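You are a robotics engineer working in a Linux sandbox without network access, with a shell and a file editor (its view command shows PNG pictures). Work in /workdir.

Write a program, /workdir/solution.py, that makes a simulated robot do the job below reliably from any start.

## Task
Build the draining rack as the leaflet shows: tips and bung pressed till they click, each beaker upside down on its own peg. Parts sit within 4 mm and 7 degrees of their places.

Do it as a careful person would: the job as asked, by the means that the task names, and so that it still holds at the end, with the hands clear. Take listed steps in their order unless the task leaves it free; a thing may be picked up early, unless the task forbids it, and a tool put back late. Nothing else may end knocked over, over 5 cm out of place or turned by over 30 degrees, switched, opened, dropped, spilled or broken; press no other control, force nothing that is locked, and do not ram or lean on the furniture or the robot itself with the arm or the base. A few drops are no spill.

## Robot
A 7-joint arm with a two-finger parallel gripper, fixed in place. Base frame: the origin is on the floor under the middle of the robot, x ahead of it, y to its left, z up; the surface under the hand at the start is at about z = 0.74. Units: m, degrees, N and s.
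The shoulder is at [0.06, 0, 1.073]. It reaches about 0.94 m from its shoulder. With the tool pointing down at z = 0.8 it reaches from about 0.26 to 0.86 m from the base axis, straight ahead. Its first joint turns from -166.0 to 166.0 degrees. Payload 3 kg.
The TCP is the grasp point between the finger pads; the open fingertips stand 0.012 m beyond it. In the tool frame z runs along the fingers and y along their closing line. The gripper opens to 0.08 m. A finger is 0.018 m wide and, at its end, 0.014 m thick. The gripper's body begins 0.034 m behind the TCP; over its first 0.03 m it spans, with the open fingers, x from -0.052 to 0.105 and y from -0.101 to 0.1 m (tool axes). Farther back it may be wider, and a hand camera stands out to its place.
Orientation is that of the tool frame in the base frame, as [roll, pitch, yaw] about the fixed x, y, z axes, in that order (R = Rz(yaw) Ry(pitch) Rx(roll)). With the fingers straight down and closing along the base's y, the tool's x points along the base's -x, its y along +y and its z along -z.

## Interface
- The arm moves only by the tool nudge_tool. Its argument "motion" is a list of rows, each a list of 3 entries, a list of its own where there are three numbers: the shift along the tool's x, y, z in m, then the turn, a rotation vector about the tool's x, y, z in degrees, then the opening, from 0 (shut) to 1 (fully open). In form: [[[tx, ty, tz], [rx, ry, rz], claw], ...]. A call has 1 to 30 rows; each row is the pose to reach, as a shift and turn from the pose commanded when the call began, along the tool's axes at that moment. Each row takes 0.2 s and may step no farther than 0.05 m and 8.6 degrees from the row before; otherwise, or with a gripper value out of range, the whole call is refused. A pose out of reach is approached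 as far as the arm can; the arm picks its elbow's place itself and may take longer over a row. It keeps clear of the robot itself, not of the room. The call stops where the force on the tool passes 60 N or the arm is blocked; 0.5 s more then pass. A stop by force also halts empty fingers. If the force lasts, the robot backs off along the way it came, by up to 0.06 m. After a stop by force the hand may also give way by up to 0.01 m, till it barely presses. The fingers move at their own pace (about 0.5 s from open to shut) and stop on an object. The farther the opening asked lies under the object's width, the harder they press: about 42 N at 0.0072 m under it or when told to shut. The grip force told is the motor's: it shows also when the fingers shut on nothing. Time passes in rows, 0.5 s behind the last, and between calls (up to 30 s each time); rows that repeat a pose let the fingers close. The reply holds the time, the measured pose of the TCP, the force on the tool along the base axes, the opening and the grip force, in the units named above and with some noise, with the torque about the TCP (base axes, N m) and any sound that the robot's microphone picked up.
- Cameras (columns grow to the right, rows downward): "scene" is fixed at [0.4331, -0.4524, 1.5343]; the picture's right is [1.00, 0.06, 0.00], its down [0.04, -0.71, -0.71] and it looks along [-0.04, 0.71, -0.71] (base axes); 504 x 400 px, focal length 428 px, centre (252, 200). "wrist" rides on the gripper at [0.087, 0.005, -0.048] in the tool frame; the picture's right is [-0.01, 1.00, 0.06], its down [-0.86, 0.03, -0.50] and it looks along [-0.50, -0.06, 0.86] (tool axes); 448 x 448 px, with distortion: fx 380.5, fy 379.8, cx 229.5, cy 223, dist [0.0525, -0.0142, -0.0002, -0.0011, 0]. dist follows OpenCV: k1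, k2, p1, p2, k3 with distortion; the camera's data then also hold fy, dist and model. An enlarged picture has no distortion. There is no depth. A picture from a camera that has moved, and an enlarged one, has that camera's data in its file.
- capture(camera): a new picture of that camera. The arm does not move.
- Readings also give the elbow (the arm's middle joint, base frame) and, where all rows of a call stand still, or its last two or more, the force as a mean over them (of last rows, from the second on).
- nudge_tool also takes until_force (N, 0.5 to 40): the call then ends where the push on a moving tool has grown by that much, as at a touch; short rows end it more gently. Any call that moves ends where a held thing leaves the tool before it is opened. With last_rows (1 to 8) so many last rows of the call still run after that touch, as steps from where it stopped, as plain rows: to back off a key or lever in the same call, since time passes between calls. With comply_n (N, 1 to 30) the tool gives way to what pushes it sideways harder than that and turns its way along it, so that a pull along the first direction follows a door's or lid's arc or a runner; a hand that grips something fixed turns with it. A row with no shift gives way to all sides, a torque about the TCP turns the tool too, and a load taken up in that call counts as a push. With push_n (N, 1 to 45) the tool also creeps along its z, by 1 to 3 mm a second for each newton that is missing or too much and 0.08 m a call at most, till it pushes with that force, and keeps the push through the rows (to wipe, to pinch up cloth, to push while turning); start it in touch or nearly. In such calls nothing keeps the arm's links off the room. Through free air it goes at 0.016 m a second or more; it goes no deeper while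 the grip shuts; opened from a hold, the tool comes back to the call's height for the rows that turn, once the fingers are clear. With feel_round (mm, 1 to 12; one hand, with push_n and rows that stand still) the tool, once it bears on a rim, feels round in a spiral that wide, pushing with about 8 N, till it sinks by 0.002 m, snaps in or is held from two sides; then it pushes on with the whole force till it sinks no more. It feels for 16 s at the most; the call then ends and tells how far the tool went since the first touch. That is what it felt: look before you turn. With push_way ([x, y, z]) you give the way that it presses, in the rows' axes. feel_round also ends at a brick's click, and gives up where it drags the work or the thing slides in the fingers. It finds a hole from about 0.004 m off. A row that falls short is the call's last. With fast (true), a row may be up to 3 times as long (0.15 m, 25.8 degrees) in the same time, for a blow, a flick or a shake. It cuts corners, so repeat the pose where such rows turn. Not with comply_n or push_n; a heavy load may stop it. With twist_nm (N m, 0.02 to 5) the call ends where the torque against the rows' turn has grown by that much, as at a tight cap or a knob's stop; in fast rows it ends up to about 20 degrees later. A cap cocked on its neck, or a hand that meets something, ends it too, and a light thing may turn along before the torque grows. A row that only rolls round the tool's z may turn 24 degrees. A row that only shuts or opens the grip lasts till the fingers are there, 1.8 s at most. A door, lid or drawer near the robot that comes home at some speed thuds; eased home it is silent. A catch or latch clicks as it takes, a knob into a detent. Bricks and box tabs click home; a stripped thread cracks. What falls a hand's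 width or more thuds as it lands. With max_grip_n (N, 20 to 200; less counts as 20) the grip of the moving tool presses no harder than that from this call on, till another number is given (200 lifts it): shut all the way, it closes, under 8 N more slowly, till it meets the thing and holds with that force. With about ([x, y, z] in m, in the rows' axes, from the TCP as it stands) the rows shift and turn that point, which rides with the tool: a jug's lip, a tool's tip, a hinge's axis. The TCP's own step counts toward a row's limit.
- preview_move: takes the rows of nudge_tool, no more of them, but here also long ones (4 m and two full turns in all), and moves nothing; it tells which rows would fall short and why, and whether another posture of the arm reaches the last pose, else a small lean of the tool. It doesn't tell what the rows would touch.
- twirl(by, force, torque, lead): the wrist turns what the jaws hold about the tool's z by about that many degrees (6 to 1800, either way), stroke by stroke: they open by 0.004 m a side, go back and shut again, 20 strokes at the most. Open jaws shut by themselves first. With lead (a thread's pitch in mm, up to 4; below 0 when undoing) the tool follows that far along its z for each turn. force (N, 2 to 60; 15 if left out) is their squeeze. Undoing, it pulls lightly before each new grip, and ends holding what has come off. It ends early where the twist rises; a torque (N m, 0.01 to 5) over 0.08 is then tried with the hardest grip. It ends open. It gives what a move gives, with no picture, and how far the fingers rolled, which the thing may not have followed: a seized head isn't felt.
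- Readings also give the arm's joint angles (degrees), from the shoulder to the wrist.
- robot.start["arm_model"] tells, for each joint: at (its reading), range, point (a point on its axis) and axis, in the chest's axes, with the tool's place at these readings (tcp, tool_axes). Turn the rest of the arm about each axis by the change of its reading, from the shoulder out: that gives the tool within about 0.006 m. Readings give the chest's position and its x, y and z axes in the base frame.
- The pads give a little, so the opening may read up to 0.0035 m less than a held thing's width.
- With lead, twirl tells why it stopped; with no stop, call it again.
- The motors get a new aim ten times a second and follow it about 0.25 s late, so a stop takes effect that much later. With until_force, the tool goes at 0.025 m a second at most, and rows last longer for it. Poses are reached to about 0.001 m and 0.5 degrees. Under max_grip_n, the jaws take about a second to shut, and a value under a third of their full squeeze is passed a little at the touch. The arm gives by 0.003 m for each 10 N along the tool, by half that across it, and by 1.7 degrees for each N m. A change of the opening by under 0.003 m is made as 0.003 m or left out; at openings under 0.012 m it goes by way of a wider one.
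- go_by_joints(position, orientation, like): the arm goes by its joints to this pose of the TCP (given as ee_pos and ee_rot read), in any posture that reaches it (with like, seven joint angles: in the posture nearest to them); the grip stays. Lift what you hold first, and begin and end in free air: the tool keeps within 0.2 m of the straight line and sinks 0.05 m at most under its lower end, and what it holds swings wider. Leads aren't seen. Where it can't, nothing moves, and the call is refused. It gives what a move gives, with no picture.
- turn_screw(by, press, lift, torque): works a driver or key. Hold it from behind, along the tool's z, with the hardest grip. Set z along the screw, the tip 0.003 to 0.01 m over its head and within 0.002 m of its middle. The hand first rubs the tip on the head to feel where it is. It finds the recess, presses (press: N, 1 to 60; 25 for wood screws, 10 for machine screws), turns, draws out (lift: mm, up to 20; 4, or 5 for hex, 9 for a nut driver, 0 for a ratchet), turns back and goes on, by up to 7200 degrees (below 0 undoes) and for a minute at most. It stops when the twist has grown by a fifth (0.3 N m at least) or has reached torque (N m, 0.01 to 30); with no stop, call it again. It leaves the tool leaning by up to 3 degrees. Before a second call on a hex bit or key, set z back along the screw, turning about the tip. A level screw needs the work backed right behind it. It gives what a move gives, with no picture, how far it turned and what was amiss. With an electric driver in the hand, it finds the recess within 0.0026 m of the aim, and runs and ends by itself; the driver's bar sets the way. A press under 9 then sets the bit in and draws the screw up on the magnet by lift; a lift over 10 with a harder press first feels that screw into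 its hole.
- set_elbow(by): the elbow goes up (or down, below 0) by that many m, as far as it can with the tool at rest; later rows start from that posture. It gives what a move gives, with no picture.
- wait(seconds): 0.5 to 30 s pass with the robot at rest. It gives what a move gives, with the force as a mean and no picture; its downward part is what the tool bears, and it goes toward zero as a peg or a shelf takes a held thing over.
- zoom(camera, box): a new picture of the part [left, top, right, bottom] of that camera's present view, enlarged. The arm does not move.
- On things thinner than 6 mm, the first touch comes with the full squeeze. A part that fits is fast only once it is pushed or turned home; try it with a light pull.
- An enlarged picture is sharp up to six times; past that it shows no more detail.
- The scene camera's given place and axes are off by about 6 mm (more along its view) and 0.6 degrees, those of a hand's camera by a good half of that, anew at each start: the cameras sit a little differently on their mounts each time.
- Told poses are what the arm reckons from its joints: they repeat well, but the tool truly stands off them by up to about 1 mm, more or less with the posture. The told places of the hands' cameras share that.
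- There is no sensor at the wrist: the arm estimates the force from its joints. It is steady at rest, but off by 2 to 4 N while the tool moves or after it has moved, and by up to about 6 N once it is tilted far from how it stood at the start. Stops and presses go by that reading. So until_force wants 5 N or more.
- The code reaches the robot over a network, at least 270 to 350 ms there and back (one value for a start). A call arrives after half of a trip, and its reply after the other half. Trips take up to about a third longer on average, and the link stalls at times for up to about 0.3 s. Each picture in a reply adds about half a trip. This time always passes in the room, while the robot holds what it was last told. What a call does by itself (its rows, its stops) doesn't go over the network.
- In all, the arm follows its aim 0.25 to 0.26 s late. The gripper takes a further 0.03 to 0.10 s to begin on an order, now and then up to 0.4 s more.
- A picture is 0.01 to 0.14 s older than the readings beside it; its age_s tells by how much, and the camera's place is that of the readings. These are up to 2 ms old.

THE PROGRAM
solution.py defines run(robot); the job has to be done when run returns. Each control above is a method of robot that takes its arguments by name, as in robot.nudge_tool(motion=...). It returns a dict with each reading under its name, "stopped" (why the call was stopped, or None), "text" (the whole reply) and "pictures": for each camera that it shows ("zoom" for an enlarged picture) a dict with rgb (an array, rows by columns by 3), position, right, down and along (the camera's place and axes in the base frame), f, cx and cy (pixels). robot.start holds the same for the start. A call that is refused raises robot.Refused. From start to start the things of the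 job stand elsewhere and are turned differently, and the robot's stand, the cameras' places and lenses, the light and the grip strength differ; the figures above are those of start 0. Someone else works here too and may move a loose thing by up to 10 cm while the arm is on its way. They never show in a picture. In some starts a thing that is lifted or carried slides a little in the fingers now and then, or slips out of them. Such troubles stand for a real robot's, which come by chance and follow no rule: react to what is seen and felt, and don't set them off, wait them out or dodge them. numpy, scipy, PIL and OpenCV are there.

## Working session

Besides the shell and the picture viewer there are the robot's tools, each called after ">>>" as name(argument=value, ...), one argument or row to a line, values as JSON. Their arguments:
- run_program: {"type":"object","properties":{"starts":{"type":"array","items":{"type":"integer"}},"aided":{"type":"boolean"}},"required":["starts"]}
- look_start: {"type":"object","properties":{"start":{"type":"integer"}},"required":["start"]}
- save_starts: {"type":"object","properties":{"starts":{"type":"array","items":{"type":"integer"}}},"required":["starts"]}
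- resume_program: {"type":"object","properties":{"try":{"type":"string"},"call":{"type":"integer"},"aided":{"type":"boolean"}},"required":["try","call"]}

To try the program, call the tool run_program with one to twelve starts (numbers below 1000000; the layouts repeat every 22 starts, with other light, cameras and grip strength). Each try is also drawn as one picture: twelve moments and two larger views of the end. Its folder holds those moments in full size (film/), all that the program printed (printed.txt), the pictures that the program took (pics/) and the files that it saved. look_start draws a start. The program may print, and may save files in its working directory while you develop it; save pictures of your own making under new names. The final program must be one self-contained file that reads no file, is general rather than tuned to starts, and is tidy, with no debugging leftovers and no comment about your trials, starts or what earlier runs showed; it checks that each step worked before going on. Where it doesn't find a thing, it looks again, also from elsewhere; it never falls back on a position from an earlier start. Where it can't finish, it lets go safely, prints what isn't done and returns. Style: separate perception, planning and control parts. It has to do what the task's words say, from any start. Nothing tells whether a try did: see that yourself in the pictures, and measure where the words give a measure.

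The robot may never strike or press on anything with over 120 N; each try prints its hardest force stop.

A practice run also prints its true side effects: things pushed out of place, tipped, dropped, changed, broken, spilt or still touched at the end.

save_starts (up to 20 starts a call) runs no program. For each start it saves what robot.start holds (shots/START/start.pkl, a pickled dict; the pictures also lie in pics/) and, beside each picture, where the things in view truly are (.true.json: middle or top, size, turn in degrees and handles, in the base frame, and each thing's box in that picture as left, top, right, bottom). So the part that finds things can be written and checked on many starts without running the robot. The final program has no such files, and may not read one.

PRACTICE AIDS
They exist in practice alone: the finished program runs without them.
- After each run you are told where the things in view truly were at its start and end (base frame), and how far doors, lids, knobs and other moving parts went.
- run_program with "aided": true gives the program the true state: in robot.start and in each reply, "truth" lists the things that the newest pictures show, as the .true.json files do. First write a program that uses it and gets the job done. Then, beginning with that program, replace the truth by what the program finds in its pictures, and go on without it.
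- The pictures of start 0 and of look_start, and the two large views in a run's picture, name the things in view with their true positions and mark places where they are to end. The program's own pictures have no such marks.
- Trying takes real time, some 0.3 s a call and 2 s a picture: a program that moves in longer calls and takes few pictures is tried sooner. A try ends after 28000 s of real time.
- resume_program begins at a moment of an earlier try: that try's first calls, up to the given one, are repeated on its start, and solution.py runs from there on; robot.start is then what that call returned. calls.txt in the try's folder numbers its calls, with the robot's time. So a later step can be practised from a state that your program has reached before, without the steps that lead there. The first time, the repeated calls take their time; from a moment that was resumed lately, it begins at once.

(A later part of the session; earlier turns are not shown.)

>>> run_program(
  starts=[23,24,25,26,27,28,29,30,32,33,34,35],
  aided=true,
)

```text
start 23: the program ran to its end; ended at 1229 s after 599 calls; force stops 0; side effects: none; picture: runs/014_start23/film.png
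truly, at the start (base frame, m): rack base middle [0.467, 0.45, 0.753], turned -49.0 degrees; plate hoop middle [0.569, 0.239, 0.786], turned -39.0 degrees; plate hoop middle [0.606, 0.209, 0.786], turned -39.0 degrees; plate hoop middle [0.643, 0.178, 0.786], turned -39.0 degrees; cup peg middle [0.647, 0.284, 0.789], turned -6.0 degrees; red beaker middle [0.278, 0.721, 0.774], turned -18.0 degrees; cup peg middle [0.674, 0.258, 0.79], turned -39.0 degrees; yellow beaker middle [0.379, 0.766, 0.774], turned 4.0 degrees; cup peg middle [0.718, 0.222, 0.79], turned -39.0 degrees; blue beaker middle [0.36, 0.689, 0.774], turned 26.0 degrees; cup peg middle [0.748, 0.17, 0.789], turned 28.0 degrees; green beaker middle [0.224, 0.782, 0.774], turned 81.0 degrees; chopstick pot middle [0.243, 0.849, 0.78], turned -84.0 degrees; pot insert middle [0.68, 0.143, 0.791], turned -64.0 degrees; sponge dish middle [0.543, 0.143, 0.753], turned -129.0 degrees; dish grate middle [0.625, 0.07, 0.759], turned -153.0 degrees
truly, at the end (base frame, m): rack base middle [0.467, 0.45, 0.753], turned -49.0 degrees; plate hoop middle [0.346, 0.525, 0.797], turned -49.0 degrees; plate hoop middle [0.369, 0.498, 0.797], turned -49.0 degrees; plate hoop middle [0.393, 0.472, 0.797], turned -49.0 degrees; red beaker middle [0.426, 0.564, 0.825], turned 66.0 degrees; yellow beaker middle [0.476, 0.507, 0.825], turned -117.0 degrees; blue beaker middle [0.527, 0.451, 0.825], turned 34.0 degrees; green beaker middle [0.575, 0.395, 0.825], turned 30.0 degrees; chopstick pot middle [0.429, 0.431, 0.792], turned 129.0 degrees; pot insert middle [0.427, 0.431, 0.806], turned 107.0 degrees; sponge dish middle [0.485, 0.366, 0.765], turned 131.0 degrees; dish grate middle [0.485, 0.366, 0.774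], turned -49.0 degrees; drain bung middle [0.526, 0.319, 0.766], turned -120.0 degrees; leaflet middle [0.692, 0.584, 0.87], turned -50.0 degrees; parts tray middle [0.631, 0.162, 0.747], turned -39.0 degrees
Setback at the pot: the pot doesn't go into its seat
Setback at the pot: the pot is no longer where it was
The rack is built.
real 1706 s, cpu 167 s, 599 calls

start 24: the program ran to its end; ended at 1207 s after 596 calls; force stops 0; side effects: none; picture: runs/014_start24/film.png
truly, at the start (base frame, m): rack base middle [0.561, 0.234, 0.746], turned -165.0 degrees; plate hoop middle [0.664, -0.07, 0.78], turned -91.0 degrees; plate hoop middle [0.663, -0.119, 0.78], turned -91.0 degrees; plate hoop middle [0.662, -0.169, 0.78], turned -91.0 degrees; cup peg middle [0.759, -0.101, 0.784], turned 81.0 degrees; yellow beaker middle [0.639, 0.509, 0.768], turned 110.0 degrees; cup peg middle [0.747, -0.142, 0.785], turned -91.0 degrees; green beaker middle [0.617, 0.431, 0.768], turned -179.0 degrees; cup peg middle [0.746, -0.177, 0.784], turned -107.0 degrees; blue beaker middle [0.71, 0.605, 0.764], turned -36.0 degrees; cup peg middle [0.735, -0.237, 0.784], turned 107.0 degrees; red beaker middle [0.537, 0.577, 0.768], turned 0.0 degrees; chopstick pot middle [0.389, 0.546, 0.77], turned -107.0 degrees; pot insert middle [0.672, -0.222, 0.786], turned -11.0 degrees; sponge dish middle [0.566, -0.097, 0.746], turned 8.0 degrees; dish grate middle [0.553, -0.231, 0.752], turned -91.0 degrees
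truly, at the end (base frame, m): rack base middle [0.561, 0.235, 0.746], turned -165.0 degrees; plate hoop middle [0.686, 0.314, 0.792], turned 15.0 degrees; plate hoop middle [0.65, 0.305, 0.792], turned 14.0 degrees; plate hoop middle [0.615, 0.295, 0.792], turned 15.0 degrees; yellow beaker middle [0.687, 0.222, 0.821], turned 86.0 degrees; green beaker middle [0.61, 0.202, 0.821], turned -61.0 degrees; blue beaker middle [0.535, 0.18, 0.821], turned -84.0 degrees; red beaker middle [0.459, 0.161, 0.821], turned -28.0 degrees; chopstick pot middle [0.562, 0.28, 0.786], turned -175.0 degrees; pot insert middle [0.561, 0.28, 0.802], turned 42.0 degrees; sponge dish middle [0.475, 0.257, 0.758], turned 15.0 degrees; dish grate middle [0.475, 0.257, 0.768], turned 15.0 degrees; drain bung middle [0.411, 0.24, 0.759], turned 10.0 degrees; leaflet middle [0.89, 0.201, 0.863], turned -85.0 degrees; parts tray middle [0.642, -0.171, 0.74], turned -91.0 degrees
Setback at the dish: the dish is no longer where it was
Setback at the peg: the peg has slipped out of the fingers
The rack is built.
real 1542 s, cpu 167 s, 596 calls

start 25: the program ran to its end; ended at 1050 s after 555 calls; force stops 1, the hardest at 60 N; side effects: none; picture: runs/014_start25/film.png
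truly, at the start (base frame, m): rack base middle [0.538, -0.036, 0.763], turned -100.0 degrees; plate hoop middle [0.504, -0.267, 0.794], turned -84.0 degrees; plate hoop middle [0.51, -0.314, 0.794], turned -84.0 degrees; plate hoop middle [0.515, -0.36, 0.794], turned -84.0 degrees; cup peg middle [0.58, -0.287, 0.798], turned 59.0 degrees; red beaker middle [0.704, 0.411, 0.784], turned -130.0 degrees; cup peg middle [0.568, -0.334, 0.798], turned 110.0 degrees; yellow beaker middle [0.62, 0.381, 0.784], turned 131.0 degrees; cup peg middle [0.614, -0.367, 0.798], turned 98.0 degrees; blue beaker middle [0.799, 0.314, 0.779], turned -57.0 degrees; cup peg middle [0.627, -0.425, 0.798], turned -16.0 degrees; green beaker middle [0.586, 0.295, 0.784], turned -120.0 degrees; chopstick pot middle [0.527, 0.238, 0.789], turned -76.0 degrees; pot insert middle [0.55, -0.45, 0.8], turned 110.0 degrees; sponge dish middle [0.429, -0.296, 0.763], turned -85.0 degrees; dish grate middle [0.42, -0.461, 0.768], turned 9.0 degrees
truly, at the end (base frame, m): rack base middle [0.538, -0.037, 0.763], turned -100.0 degrees; plate hoop middle [0.521, 0.102, 0.806], turned -100.0 degrees; plate hoop middle [0.515, 0.068, 0.806], turned -100.0 degrees; plate hoop middle [0.509, 0.033, 0.806], turned -100.0 degrees; red beaker middle [0.6, 0.064, 0.833], turned -158.0 degrees; yellow beaker middle [0.588, -0.009, 0.833], turned 97.0 degrees; blue beaker middle [0.577, -0.082, 0.833], turned 26.0 degrees; green beaker middle [0.563, -0.152, 0.833], turned -164.0 degrees; chopstick pot middle [0.5, -0.019, 0.8], turned -71.0 degrees; pot insert middle [0.501, -0.019, 0.815], turned 143.0 degrees; sponge dish middle [0.485, -0.102, 0.774], turned -100.0 degrees; dish grate middle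 [0.485, -0.102, 0.783], turned 80.0 degrees; drain bung middle [0.474, -0.162, 0.775], turned 75.0 degrees; leaflet middle [0.832, -0.089, 0.88], turned -105.0 degrees; parts tray middle [0.496, -0.364, 0.757], turned -84.0 degrees
Setback at the beaker: the beaker doesn't sit right
Setback at the beaker: the beaker doesn't sit right
The rack is built.
real 1400 s, cpu 137 s, 555 calls

start 26: the program ran to its end; ended at 954 s after 468 calls; force stops 0; side effects: none; picture: runs/014_start26/film.png
truly, at the start (base frame, m): rack base middle [0.535, 0.122, 0.762], turned -87.0 degrees; plate hoop middle [0.539, -0.111, 0.797], turned -78.0 degrees; plate hoop middle [0.549, -0.161, 0.797], turned -78.0 degrees; plate hoop middle [0.56, -0.212, 0.797], turned -78.0 degrees; cup peg middle [0.643, -0.08, 0.801], turned -116.0 degrees; yellow beaker middle [0.62, 0.377, 0.785], turned 139.0 degrees; cup peg middle [0.639, -0.165, 0.802], turned -78.0 degrees; red beaker middle [0.73, 0.556, 0.781], turned 161.0 degrees; cup peg middle [0.652, -0.226, 0.802], turned -78.0 degrees; green beaker middle [0.632, 0.51, 0.785], turned -46.0 degrees; cup peg middle [0.647, -0.262, 0.801], turned -179.0 degrees; blue beaker middle [0.533, 0.52, 0.785], turned -64.0 degrees; chopstick pot middle [0.53, 0.42, 0.791], turned 164.0 degrees; pot insert middle [0.566, -0.273, 0.803], turned 66.0 degrees; sponge dish middle [0.442, -0.169, 0.762], turned -112.0 degrees; dish grate middle [0.449, -0.264, 0.768], turned 9.0 degrees
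truly, at the end (base frame, m): rack base middle [0.534, 0.122, 0.762], turned -87.0 degrees; plate hoop middle [0.482, 0.266, 0.81], turned -87.0 degrees; plate hoop middle [0.484, 0.228, 0.81], turned -87.0 degrees; plate hoop middle [0.486, 0.19, 0.81], turned -87.0 degrees; cup peg middle [0.577, 0.245, 0.815], turned -69.0 degrees; yellow beaker middle [0.62, 0.377, 0.785], turned 139.0 degrees; cup peg middle [0.58, 0.165, 0.814], turned -43.0 degrees; red beaker middle [0.73, 0.556, 0.781], turned 161.0 degrees; cup peg middle [0.584, 0.084, 0.814], turned 19.0 degrees; green beaker middle [0.632, 0.51, 0.785], turned -46.0 degrees; cup peg middle [0.589, 0.004, 0.814], turned -152.0 degrees; blue beaker middle [0.533, 0.52, 0.785], turned -64.0 degrees; chopstick pot middle [0.489, 0.132, 0.803], turned 150.0 degrees; pot insert middle [0.488, 0.132, 0.819], turned 116.0 degrees; sponge dish middle [0.494, 0.039, 0.775], turned 93.0 degrees; dish grate middle [0.494, 0.039, 0.785], turned 93.0 degrees
Setback at the tip: there is no room to grip the tip
Setback at the tip: there is no room to grip the tip
Setback at the tip: there is no room to grip the tip
Setback at the tip: there is no room to grip the tip
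Setback at the tip: there is no room to grip the tip
Setback at the tip: there is no room to grip the tip
Setback at the tip: there is no room to grip the tip
Stopping: the tip can't be fitted
Not done: tip 4 of 4, beaker 1 of 4, beaker 2 of 4, beaker 3 of 4, beaker 4 of 4
real 1255 s, cpu 145 s, 468 calls

start 27: the program ran to its end; ended at 1086 s after 566 calls; force stops 0; side effects: none; picture: runs/014_start27/film.png
truly, at the start (base frame, m): rack base middle [0.548, 0.336, 0.751], turned -51.0 degrees; plate hoop middle [0.635, 0.134, 0.785], turned -57.0 degrees; plate hoop middle [0.662, 0.092, 0.785], turned -57.0 degrees; plate hoop middle [0.689, 0.05, 0.785], turned -57.0 degrees; cup peg middle [0.695, 0.155, 0.788], turned 123.0 degrees; red beaker middle [0.381, 0.644, 0.773], turned -7.0 degrees; cup peg middle [0.734, 0.136, 0.788], turned 45.0 degrees; blue beaker middle [0.443, 0.79, 0.769], turned -42.0 degrees; cup peg middle [0.777, 0.069, 0.789], turned -57.0 degrees; yellow beaker middle [0.231, 0.503, 0.769], turned 116.0 degrees; cup peg middle [0.793, 0.035, 0.788], turned -13.0 degrees; green beaker middle [0.365, 0.496, 0.773], turned -147.0 degrees; chopstick pot middle [0.482, 0.578, 0.779], turned -89.0 degrees; pot insert middle [0.728, -0.001, 0.79], turned -61.0 degrees; sponge dish middle [0.567, 0.056, 0.751], turned 14.0 degrees; dish grate middle [0.652, -0.048, 0.757], turned -31.0 degrees
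truly, at the end (base frame, m): rack base middle [0.548, 0.335, 0.751], turned -51.0 degrees; plate hoop middle [0.425, 0.418, 0.797], turned -51.0 degrees; plate hoop middle [0.448, 0.389, 0.797], turned -50.0 degrees; plate hoop middle [0.472, 0.36, 0.797], turned -51.0 degrees; cup peg middle [0.509, 0.455, 0.801], turned -140.0 degrees; red beaker middle [0.507, 0.456, 0.826], turned -35.0 degrees; blue beaker middle [0.561, 0.396, 0.826], turned 61.0 degrees; yellow beaker middle [0.608, 0.334, 0.826], turned 80.0 degrees; green beaker middle [0.657, 0.274, 0.826], turned -129.0 degrees; chopstick pot middle [0.507, 0.317, 0.791], turned -63.0 degrees; pot insert middle [0.507, 0.317, 0.806], turned -23.0 degrees; sponge dish middle [0.563, 0.247, 0.763], turned -51.0 degrees; dish grate middle [0.564, 0.247, 0.773], turned -50.0 degrees; drain bung middle [0.604, 0.197, 0.764], turned 144.0 degrees; leaflet middle [0.739, 0.518, 0.868], turned -49.0 degrees; parts tray middle [0.672, 0.038, 0.745], turned -57.0 degrees
Setback at the beaker: the beaker doesn't sit right
The rack is built.
real 1457 s, cpu 158 s, 566 calls

start 28: the program ran to its end; ended at 304 s after 141 calls; force stops 0; side effects: none; picture: runs/014_start28/film.png
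truly, at the start (base frame, m): rack base middle [0.458, 0.292, 0.753], turned -159.0 degrees; plate hoop middle [0.629, 0.164, 0.786], turned -57.0 degrees; plate hoop middle [0.655, 0.124, 0.786], turned -57.0 degrees; plate hoop middle [0.682, 0.084, 0.786], turned -57.0 degrees; cup peg middle [0.703, 0.199, 0.79], turned -57.0 degrees; green beaker middle [0.224, 0.544, 0.775], turned -141.0 degrees; cup peg middle [0.735, 0.151, 0.79], turned -57.0 degrees; red beaker middle [0.223, 0.644, 0.775], turned -136.0 degrees; cup peg middle [0.776, 0.126, 0.789], turned 114.0 degrees; blue beaker middle [0.365, 0.762, 0.771], turned 58.0 degrees; cup peg middle [0.797, 0.054, 0.79], turned -57.0 degrees; yellow beaker middle [0.11, 0.541, 0.771], turned -77.0 degrees; chopstick pot middle [0.274, 0.705, 0.78], turned -25.0 degrees; pot insert middle [0.689, -0.01, 0.791], turned -58.0 degrees; sponge dish middle [0.564, 0.064, 0.753], turned -75.0 degrees; dish grate middle [0.613, -0.045, 0.759], turned -56.0 degrees
truly, at the end (base frame, m): rack base middle [0.458, 0.292, 0.753], turned -159.0 degrees; plate hoop middle [0.631, 0.165, 0.786], turned -57.0 degrees; plate hoop middle [0.658, 0.124, 0.786], turned -57.0 degrees; plate hoop middle [0.684, 0.084, 0.786], turned -57.0 degrees; cup peg middle [0.706, 0.199, 0.79], turned -57.0 degrees; green beaker middle [0.224, 0.544, 0.775], turned -141.0 degrees; cup peg middle [0.737, 0.151, 0.79], turned -57.0 degrees; red beaker middle [0.223, 0.644, 0.775], turned -136.0 degrees; cup peg middle [0.778, 0.126, 0.789], turned 114.0 degrees; blue beaker middle [0.365, 0.762, 0.771], turned 58.0 degrees; cup peg middle [0.8, 0.055, 0.79], turned -57.0 degrees; yellow beaker middle [0.11, 0.541, 0.771], turned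 -77.0 degrees; chopstick pot middle [0.274, 0.705, 0.78], turned -25.0 degrees; pot insert middle [0.692, -0.01, 0.791], turned -58.0 degrees; sponge dish middle [0.569, 0.054, 0.753], turned -66.0 degrees; dish grate middle [0.616, -0.045, 0.759], turned -56.0 degrees
Setback at the dish: the dish can't be fitted as it sits in the hand
Setback at the dish: the dish can't be fitted as it sits in the hand
Setback at the dish: the dish can't be fitted as it sits in the hand
Setback at the dish: the arm was stopped: stopped in row 5: the force on the tool changed by as much as was asked; the commanded pose now lies on the row's line, as far along as the tool got
Setback at the dish: the arm was stopped: stopped in row 4: the force on the tool changed by as much as was asked; the commanded pose now lies on the row's line, as far along as the tool got
Setback at the dish: the arm was stopped: stopped in row 4: the force on the tool changed by as much as was asked; the commanded pose now lies on the row's line, as far along as the tool got
Setback at the dish: the arm was stopped: stopped in row 5: the force on the tool changed by as much as was asked; the commanded pose now lies on the row's line, as far along as the tool got
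Stopping: the dish can't be fitted
Not done: dish 1 of 1, bung 1 of 1, grate 1 of 1, hoop 1 of 3, hoop 2 of 3, hoop 3 of 3, pot 1 of 1, insert 1 of 1, peg 1 of 4, peg 2 of 4, peg 3 of 4, peg 4 of 4, tip 1 of 4, tip 2 of 4, tip 3 of 4, tip 4 of 4, beaker 1 of 4, beaker 2 of 4, beaker 3 of 4, beaker 4 of 4
real 606 s, cpu 90 s, 141 calls

start 29: the program ran to its end; ended at 1689 s after 799 calls; force stops 1, the hardest at 110 N; side effects: none; picture: runs/014_start29/film.png
truly, at the start (base frame, m): rack base middle [0.464, 0.18, 0.764], turned -92.0 degrees; plate hoop middle [0.517, -0.041, 0.797], turned -83.0 degrees; plate hoop middle [0.522, -0.089, 0.797], turned -83.0 degrees; plate hoop middle [0.528, -0.136, 0.797], turned -83.0 degrees; cup peg middle [0.598, -0.043, 0.801], turned -83.0 degrees; yellow beaker middle [0.548, 0.549, 0.786], turned 117.0 degrees; cup peg middle [0.605, -0.1, 0.801], turned -83.0 degrees; red beaker middle [0.456, 0.616, 0.786], turned 74.0 degrees; cup peg middle [0.601, -0.132, 0.8], turned -99.0 degrees; green beaker middle [0.582, 0.465, 0.786], turned 10.0 degrees; cup peg middle [0.621, -0.195, 0.8], turned 2.0 degrees; blue beaker middle [0.657, 0.583, 0.782], turned -147.0 degrees; chopstick pot middle [0.283, 0.588, 0.787], turned -147.0 degrees; pot insert middle [0.565, -0.209, 0.802], turned -68.0 degrees; sponge dish middle [0.43, -0.117, 0.764], turned 170.0 degrees; dish grate middle [0.429, -0.224, 0.77], turned -70.0 degrees
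truly, at the end (base frame, m): rack base middle [0.463, 0.18, 0.764], turned -92.0 degrees; plate hoop middle [0.426, 0.317, 0.808], turned -92.0 degrees; plate hoop middle [0.425, 0.282, 0.808], turned -92.0 degrees; plate hoop middle [0.423, 0.247, 0.808], turned -92.0 degrees; yellow beaker middle [0.511, 0.29, 0.836], turned 102.0 degrees; red beaker middle [0.508, 0.215, 0.836], turned 39.0 degrees; green beaker middle [0.508, 0.142, 0.836], turned -31.0 degrees; blue beaker middle [0.503, 0.068, 0.836], turned -149.0 degrees; chopstick pot middle [0.421, 0.193, 0.803], turned 171.0 degrees; pot insert middle [0.421, 0.192, 0.818], turned -28.0 degrees; sponge dish middle [0.419, 0.108, 0.776], turned -92.0 degrees; dish grate middle [0.419, 0.107, 0.786], turned -92.0 degrees; drain bung middle [0.416, 0.045, 0.777], turned -38.0 degrees; parts tray middle [0.509, -0.14, 0.759], turned -83.0 degrees
Setback at the dish: a dish is nowhere to be seen
Setback at the dish: a dish is nowhere to be seen
Setback at the dish: a dish is nowhere to be seen
Setback at the dish: a dish is nowhere to be seen
Setback at the dish: a dish is nowhere to be seen
Setback at the dish: a dish is nowhere to be seen
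Setback at the dish: a dish is nowhere to be seen
Stopping: the dish can't be fitted
Not done: dish 1 of 1
real 1972 s, cpu 418 s, 799 calls

start 30: the program ran to its end; ended at 1101 s after 562 calls; force stops 0; side effects: rack tip1 on the floor; picture: runs/014_start30/film.png
truly, at the start (base frame, m): rack base middle [0.558, 0.265, 0.747], turned -88.0 degrees; plate hoop middle [0.606, 0.036, 0.778], turned -99.0 degrees; plate hoop middle [0.599, -0.011, 0.778], turned -99.0 degrees; plate hoop middle [0.591, -0.057, 0.778], turned -99.0 degrees; cup peg middle [0.683, 0.011, 0.783], turned -99.0 degrees; red beaker middle [0.546, 0.507, 0.768], turned 64.0 degrees; cup peg middle [0.689, -0.026, 0.782], turned -145.0 degrees; blue beaker middle [0.546, 0.596, 0.768], turned -163.0 degrees; cup peg middle [0.666, -0.101, 0.783], turned -99.0 degrees; green beaker middle [0.532, 0.671, 0.768], turned -130.0 degrees; cup peg middle [0.657, -0.157, 0.783], turned -99.0 degrees; yellow beaker middle [0.46, 0.532, 0.768], turned 170.0 degrees; chopstick pot middle [0.429, 0.667, 0.773], turned 177.0 degrees; pot insert middle [0.615, -0.163, 0.787], turned -2.0 degrees; sponge dish middle [0.483, -0.022, 0.747], turned -110.0 degrees; dish grate middle [0.492, -0.125, 0.752], turned 41.0 degrees
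truly, at the end (base frame, m): rack base middle [0.606, -0.01, 0.747], turned -111.0 degrees; plate hoop middle [0.614, 0.125, 0.79], turned -111.0 degrees; plate hoop middle [0.603, 0.097, 0.79], turned -111.0 degrees; plate hoop middle [0.591, 0.065, 0.79], turned -111.0 degrees; cup peg middle [0.687, 0.078, 0.794], turned -96.0 degrees; red beaker middle [1.05, 0.392, 0.756], turned -84.0 degrees; cup peg middle [0.66, 0.009, 0.794], turned -123.0 degrees; cup peg middle [0.634, -0.059, 0.794], turned -67.0 degrees; green beaker middle [0.721, 0.593, 0.764], turned -27.0 degrees; cup peg middle [0.608, -0.128, 0.794], turned -85.0 degrees; yellow beaker middle [1.039, 0.504, 0.755], turned 44.0 degrees; chopstick pot middle [0.571, 0.016, 0.784], turned 116.0 degrees; pot insert middle [0.572, 0.017, 0.799], turned 17.0 degrees; sponge dish middle [0.542, -0.064, 0.758], turned -111.0 degrees; dish grate middle [0.541, -0.064, 0.767], turned 70.0 degrees; peg tip middle [0.706, 0.079, 0.756], turned -160.0 degrees
Setback at the hoop: the beaker is no longer where it was
Setback at the tip: the arm was stopped: stopped in row 6: the force on the tool changed by as much as was asked; the commanded pose now lies on the row's line, as far along as the tool got
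Setback at the tip: the rack's base can't be made out
Setback at the tip: the arm was stopped: stopped in row 15: the held thing left the tool; the commanded pose is now the measured one
Setback at the tip: a tip is nowhere to be seen
Setback at the tip: a tip is nowhere to be seen
Setback at the tip: a tip is nowhere to be seen
Setback at the tip: a tip is nowhere to be seen
Stopping: the tip can't be fitted
Not done: tip 2 of 4, tip 3 of 4, tip 4 of 4, beaker 1 of 4, beaker 2 of 4, beaker 3 of 4, beaker 4 of 4
real 1432 s, cpu 222 s, 562 calls

start 32: the program ran to its end; ended at 1085 s after 559 calls; force stops 0; side effects: none; picture: runs/014_start32/film.png
truly, at the start (base frame, m): rack base middle [0.369, 0.474, 0.765], turned -44.0 degrees; plate hoop middle [0.552, 0.323, 0.8], turned -54.0 degrees; plate hoop middle [0.583, 0.281, 0.8], turned -54.0 degrees; plate hoop middle [0.613, 0.24, 0.8], turned -54.0 degrees; cup peg middle [0.605, 0.368, 0.803], turned 43.0 degrees; red beaker middle [0.172, 0.73, 0.787], turned 113.0 degrees; cup peg middle [0.666, 0.316, 0.804], turned -54.0 degrees; blue beaker middle [0.139, 0.8, 0.787], turned 89.0 degrees; cup peg middle [0.703, 0.266, 0.804], turned -54.0 degrees; yellow beaker middle [0.232, 0.66, 0.787], turned 54.0 degrees; cup peg middle [0.748, 0.194, 0.803], turned 125.0 degrees; green beaker middle [0.081, 0.752, 0.787], turned 75.0 degrees; chopstick pot middle [0.126, 0.654, 0.794], turned 2.0 degrees; pot insert middle [0.654, 0.193, 0.805], turned 58.0 degrees; sponge dish middle [0.484, 0.239, 0.765], turned 26.0 degrees; dish grate middle [0.559, 0.135, 0.771], turned 47.0 degrees
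truly, at the end (base frame, m): rack base middle [0.369, 0.474, 0.765], turned -44.0 degrees; plate hoop middle [0.232, 0.543, 0.812], turned -44.0 degrees; plate hoop middle [0.258, 0.518, 0.812], turned -44.0 degrees; plate hoop middle [0.287, 0.49, 0.812], turned -44.0 degrees; red beaker middle [0.316, 0.594, 0.842], turned 106.0 degrees; blue beaker middle [0.374, 0.536, 0.842], turned 4.0 degrees; yellow beaker middle [0.431, 0.48, 0.842], turned -152.0 degrees; green beaker middle [0.49, 0.426, 0.842], turned 32.0 degrees; chopstick pot middle [0.329, 0.449, 0.806], turned 27.0 degrees; pot insert middle [0.33, 0.449, 0.822], turned 102.0 degrees; sponge dish middle [0.396, 0.385, 0.777], turned 136.0 degrees; dish grate middle [0.396, 0.385, 0.787], turned 136.0 degrees; drain bung middle [0.444, 0.339, 0.778], turned 113.0 degrees; leaflet middle [0.612, 0.596, 0.881], turned -44.0 degrees; parts tray middle [0.597, 0.226, 0.759], turned -54.0 degrees
The rack is built.
real 1447 s, cpu 148 s, 559 calls

start 33: the program ran to its end; ended at 1043 s after 537 calls; force stops 0; side effects: none; picture: runs/014_start33/film.png
truly, at the start (base frame, m): rack base middle [0.323, 0.466, 0.753], turned 53.0 degrees; plate hoop middle [0.582, 0.41, 0.785], turned -34.0 degrees; plate hoop middle [0.621, 0.384, 0.785], turned -34.0 degrees; plate hoop middle [0.66, 0.358, 0.785], turned -34.0 degrees; cup peg middle [0.614, 0.463, 0.788], turned 120.0 degrees; yellow beaker middle [0.11, 0.67, 0.774], turned 54.0 degrees; cup peg middle [0.67, 0.454, 0.788], turned 114.0 degrees; green beaker middle [0.135, 0.756, 0.774], turned -124.0 degrees; cup peg middle [0.728, 0.407, 0.789], turned -34.0 degrees; blue beaker middle [0.197, 0.736, 0.774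], turned 106.0 degrees; cup peg middle [0.775, 0.376, 0.789], turned -34.0 degrees; red beaker middle [0.064, 0.789, 0.774], turned 158.0 degrees; chopstick pot middle [0.016, 0.709, 0.779], turned -76.0 degrees; pot insert middle [0.725, 0.331, 0.79], turned 159.0 degrees; sponge dish middle [0.552, 0.315, 0.753], turned -106.0 degrees; dish grate middle [0.648, 0.248, 0.759], turned -169.0 degrees
truly, at the end (base frame, m): rack base middle [0.323, 0.466, 0.753], turned 53.0 degrees; plate hoop middle [0.276, 0.335, 0.796], turned 54.0 degrees; plate hoop middle [0.297, 0.363, 0.796], turned 53.0 degrees; plate hoop middle [0.318, 0.391, 0.796], turned 54.0 degrees; yellow beaker middle [0.223, 0.406, 0.823], turned 32.0 degrees; green beaker middle [0.267, 0.464, 0.823], turned -151.0 degrees; blue beaker middle [0.311, 0.521, 0.823], turned 107.0 degrees; red beaker middle [0.355, 0.579, 0.823], turned 125.0 degrees; chopstick pot middle [0.35, 0.432, 0.791], turned -4.0 degrees; pot insert middle [0.35, 0.431, 0.805], turned -169.0 degrees; sponge dish middle [0.401, 0.5, 0.764], turned -127.0 degrees; dish grate middle [0.401, 0.499, 0.774], turned -127.0 degrees; drain bung middle [0.437, 0.548, 0.765], turned 103.0 degrees; parts tray middle [0.649, 0.341, 0.747], turned -33.0 degrees; leaflet middle [0.471, 0.778, 0.871], turned -27.0 degrees
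The rack is built.
real 1399 s, cpu 146 s, 537 calls

start 34: the program ran to its end; ended at 75 s after 45 calls; force stops 0; side effects: none; picture: runs/014_start34/film.png
truly, at the start (base frame, m): rack base middle [0.505, 0.377, 0.756], turned -55.0 degrees; plate hoop middle [0.669, 0.126, 0.789], turned -67.0 degrees; plate hoop middle [0.687, 0.081, 0.789], turned -67.0 degrees; plate hoop middle [0.706, 0.036, 0.789], turned -67.0 degrees; cup peg middle [0.749, 0.148, 0.793], turned -67.0 degrees; blue beaker middle [0.433, 0.59, 0.777], turned -160.0 degrees; cup peg middle [0.772, 0.094, 0.793], turned -67.0 degrees; yellow beaker middle [0.332, 0.673, 0.777], turned 159.0 degrees; cup peg middle [0.794, 0.04, 0.793], turned -67.0 degrees; red beaker middle [0.42, 0.742, 0.773], turned -33.0 degrees; cup peg middle [0.823, -0.035, 0.792], turned 92.0 degrees; green beaker middle [0.246, 0.662, 0.777], turned -96.0 degrees; chopstick pot middle [0.312, 0.577, 0.783], turned 148.0 degrees; pot insert middle [0.769, -0.032, 0.794], turned 52.0 degrees; sponge dish middle [0.59, 0.084, 0.756], turned -156.0 degrees; dish grate middle [0.68, -0.061, 0.761], turned 178.0 degrees
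truly, at the end (base frame, m): rack base middle [0.505, 0.377, 0.756], turned -55.0 degrees; plate hoop middle [0.669, 0.126, 0.789], turned -67.0 degrees; plate hoop middle [0.687, 0.081, 0.789], turned -67.0 degrees; plate hoop middle [0.706, 0.036, 0.789], turned -67.0 degrees; cup peg middle [0.749, 0.148, 0.793], turned -67.0 degrees; blue beaker middle [0.433, 0.59, 0.777], turned -160.0 degrees; cup peg middle [0.772, 0.094, 0.793], turned -67.0 degrees; yellow beaker middle [0.332, 0.673, 0.777], turned 159.0 degrees; cup peg middle [0.794, 0.04, 0.793], turned -67.0 degrees; red beaker middle [0.42, 0.742, 0.773], turned -33.0 degrees; cup peg middle [0.823, -0.035, 0.792], turned 92.0 degrees; green beaker middle [0.246, 0.662, 0.777], turned -96.0 degrees; chopstick pot middle [0.312, 0.577, 0.783], turned 148.0 degrees; pot insert middle [0.769, -0.032, 0.794], turned 52.0 degrees; sponge dish middle [0.59, 0.084, 0.756], turned -156.0 degrees; dish grate middle [0.68, -0.061, 0.761], turned 178.0 degrees
Stopping: the leaflet is nowhere to be seen
Not done: dish 1 of 1, bung 1 of 1, grate 1 of 1, hoop 1 of 3, hoop 2 of 3, hoop 3 of 3, pot 1 of 1, insert 1 of 1, peg 1 of 4, peg 2 of 4, peg 3 of 4, peg 4 of 4, tip 1 of 4, tip 2 of 4, tip 3 of 4, tip 4 of 4, beaker 1 of 4, beaker 2 of 4, beaker 3 of 4, beaker 4 of 4
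real 94 s, cpu 12 s, 45 calls

start 35: the program ran to its end; ended at 1045 s after 529 calls; force stops 0; side effects: none; picture: runs/014_start35/film.png
truly, at the start (base frame, m): rack base middle [0.461, 0.398, 0.761], turned -135.0 degrees; plate hoop middle [0.648, 0.26, 0.796], turned -69.0 degrees; plate hoop middle [0.667, 0.212, 0.796], turned -69.0 degrees; plate hoop middle [0.686, 0.164, 0.796], turned -69.0 degrees; cup peg middle [0.732, 0.26, 0.8], turned -121.0 degrees; yellow beaker middle [0.437, 0.657, 0.784], turned 117.0 degrees; cup peg middle [0.77, 0.202, 0.8], turned -3.0 degrees; red beaker middle [0.231, 0.722, 0.784], turned 131.0 degrees; cup peg middle [0.779, 0.166, 0.801], turned -69.0 degrees; green beaker middle [0.388, 0.709, 0.784], turned 4.0 degrees; cup peg middle [0.802, 0.108, 0.801], turned -69.0 degrees; blue beaker middle [0.309, 0.788, 0.784], turned 157.0 degrees; chopstick pot middle [0.332, 0.627, 0.79], turned -10.0 degrees; pot insert middle [0.671, 0.048, 0.802], turned -102.0 degrees; sponge dish middle [0.573, 0.161, 0.761], turned -53.0 degrees; dish grate middle [0.593, 0.055, 0.767], turned -89.0 degrees
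truly, at the end (base frame, m): rack base middle [0.461, 0.399, 0.761], turned -135.0 degrees; plate hoop middle [0.533, 0.534, 0.809], turned 45.0 degrees; plate hoop middle [0.505, 0.507, 0.809], turned 45.0 degrees; plate hoop middle [0.479, 0.481, 0.809], turned 45.0 degrees; cup peg middle [0.58, 0.45, 0.813], turned -106.0 degrees; yellow beaker middle [0.581, 0.45, 0.838], turned 114.0 degrees; cup peg middle [0.466, 0.337, 0.813], turned 23.0 degrees; red beaker middle [0.525, 0.394, 0.838], turned 81.0 degrees; cup peg middle [0.523, 0.393, 0.813], turned -35.0 degrees; green beaker middle [0.466, 0.338, 0.838], turned -18.0 degrees; cup peg middle [0.409, 0.28, 0.813], turned -34.0 degrees; blue beaker middle [0.409, 0.281, 0.838], turned 130.0 degrees; chopstick pot middle [0.439, 0.44, 0.802], turned -59.0 degrees; pot insert middle [0.438, 0.441, 0.818], turned -55.0 degrees; sponge dish middle [0.372, 0.376, 0.773], turned 45.0 degrees; dish grate middle [0.373, 0.375, 0.784], turned 45.0 degrees
The rack is built.
real 1385 s, cpu 139 s, 529 calls
```

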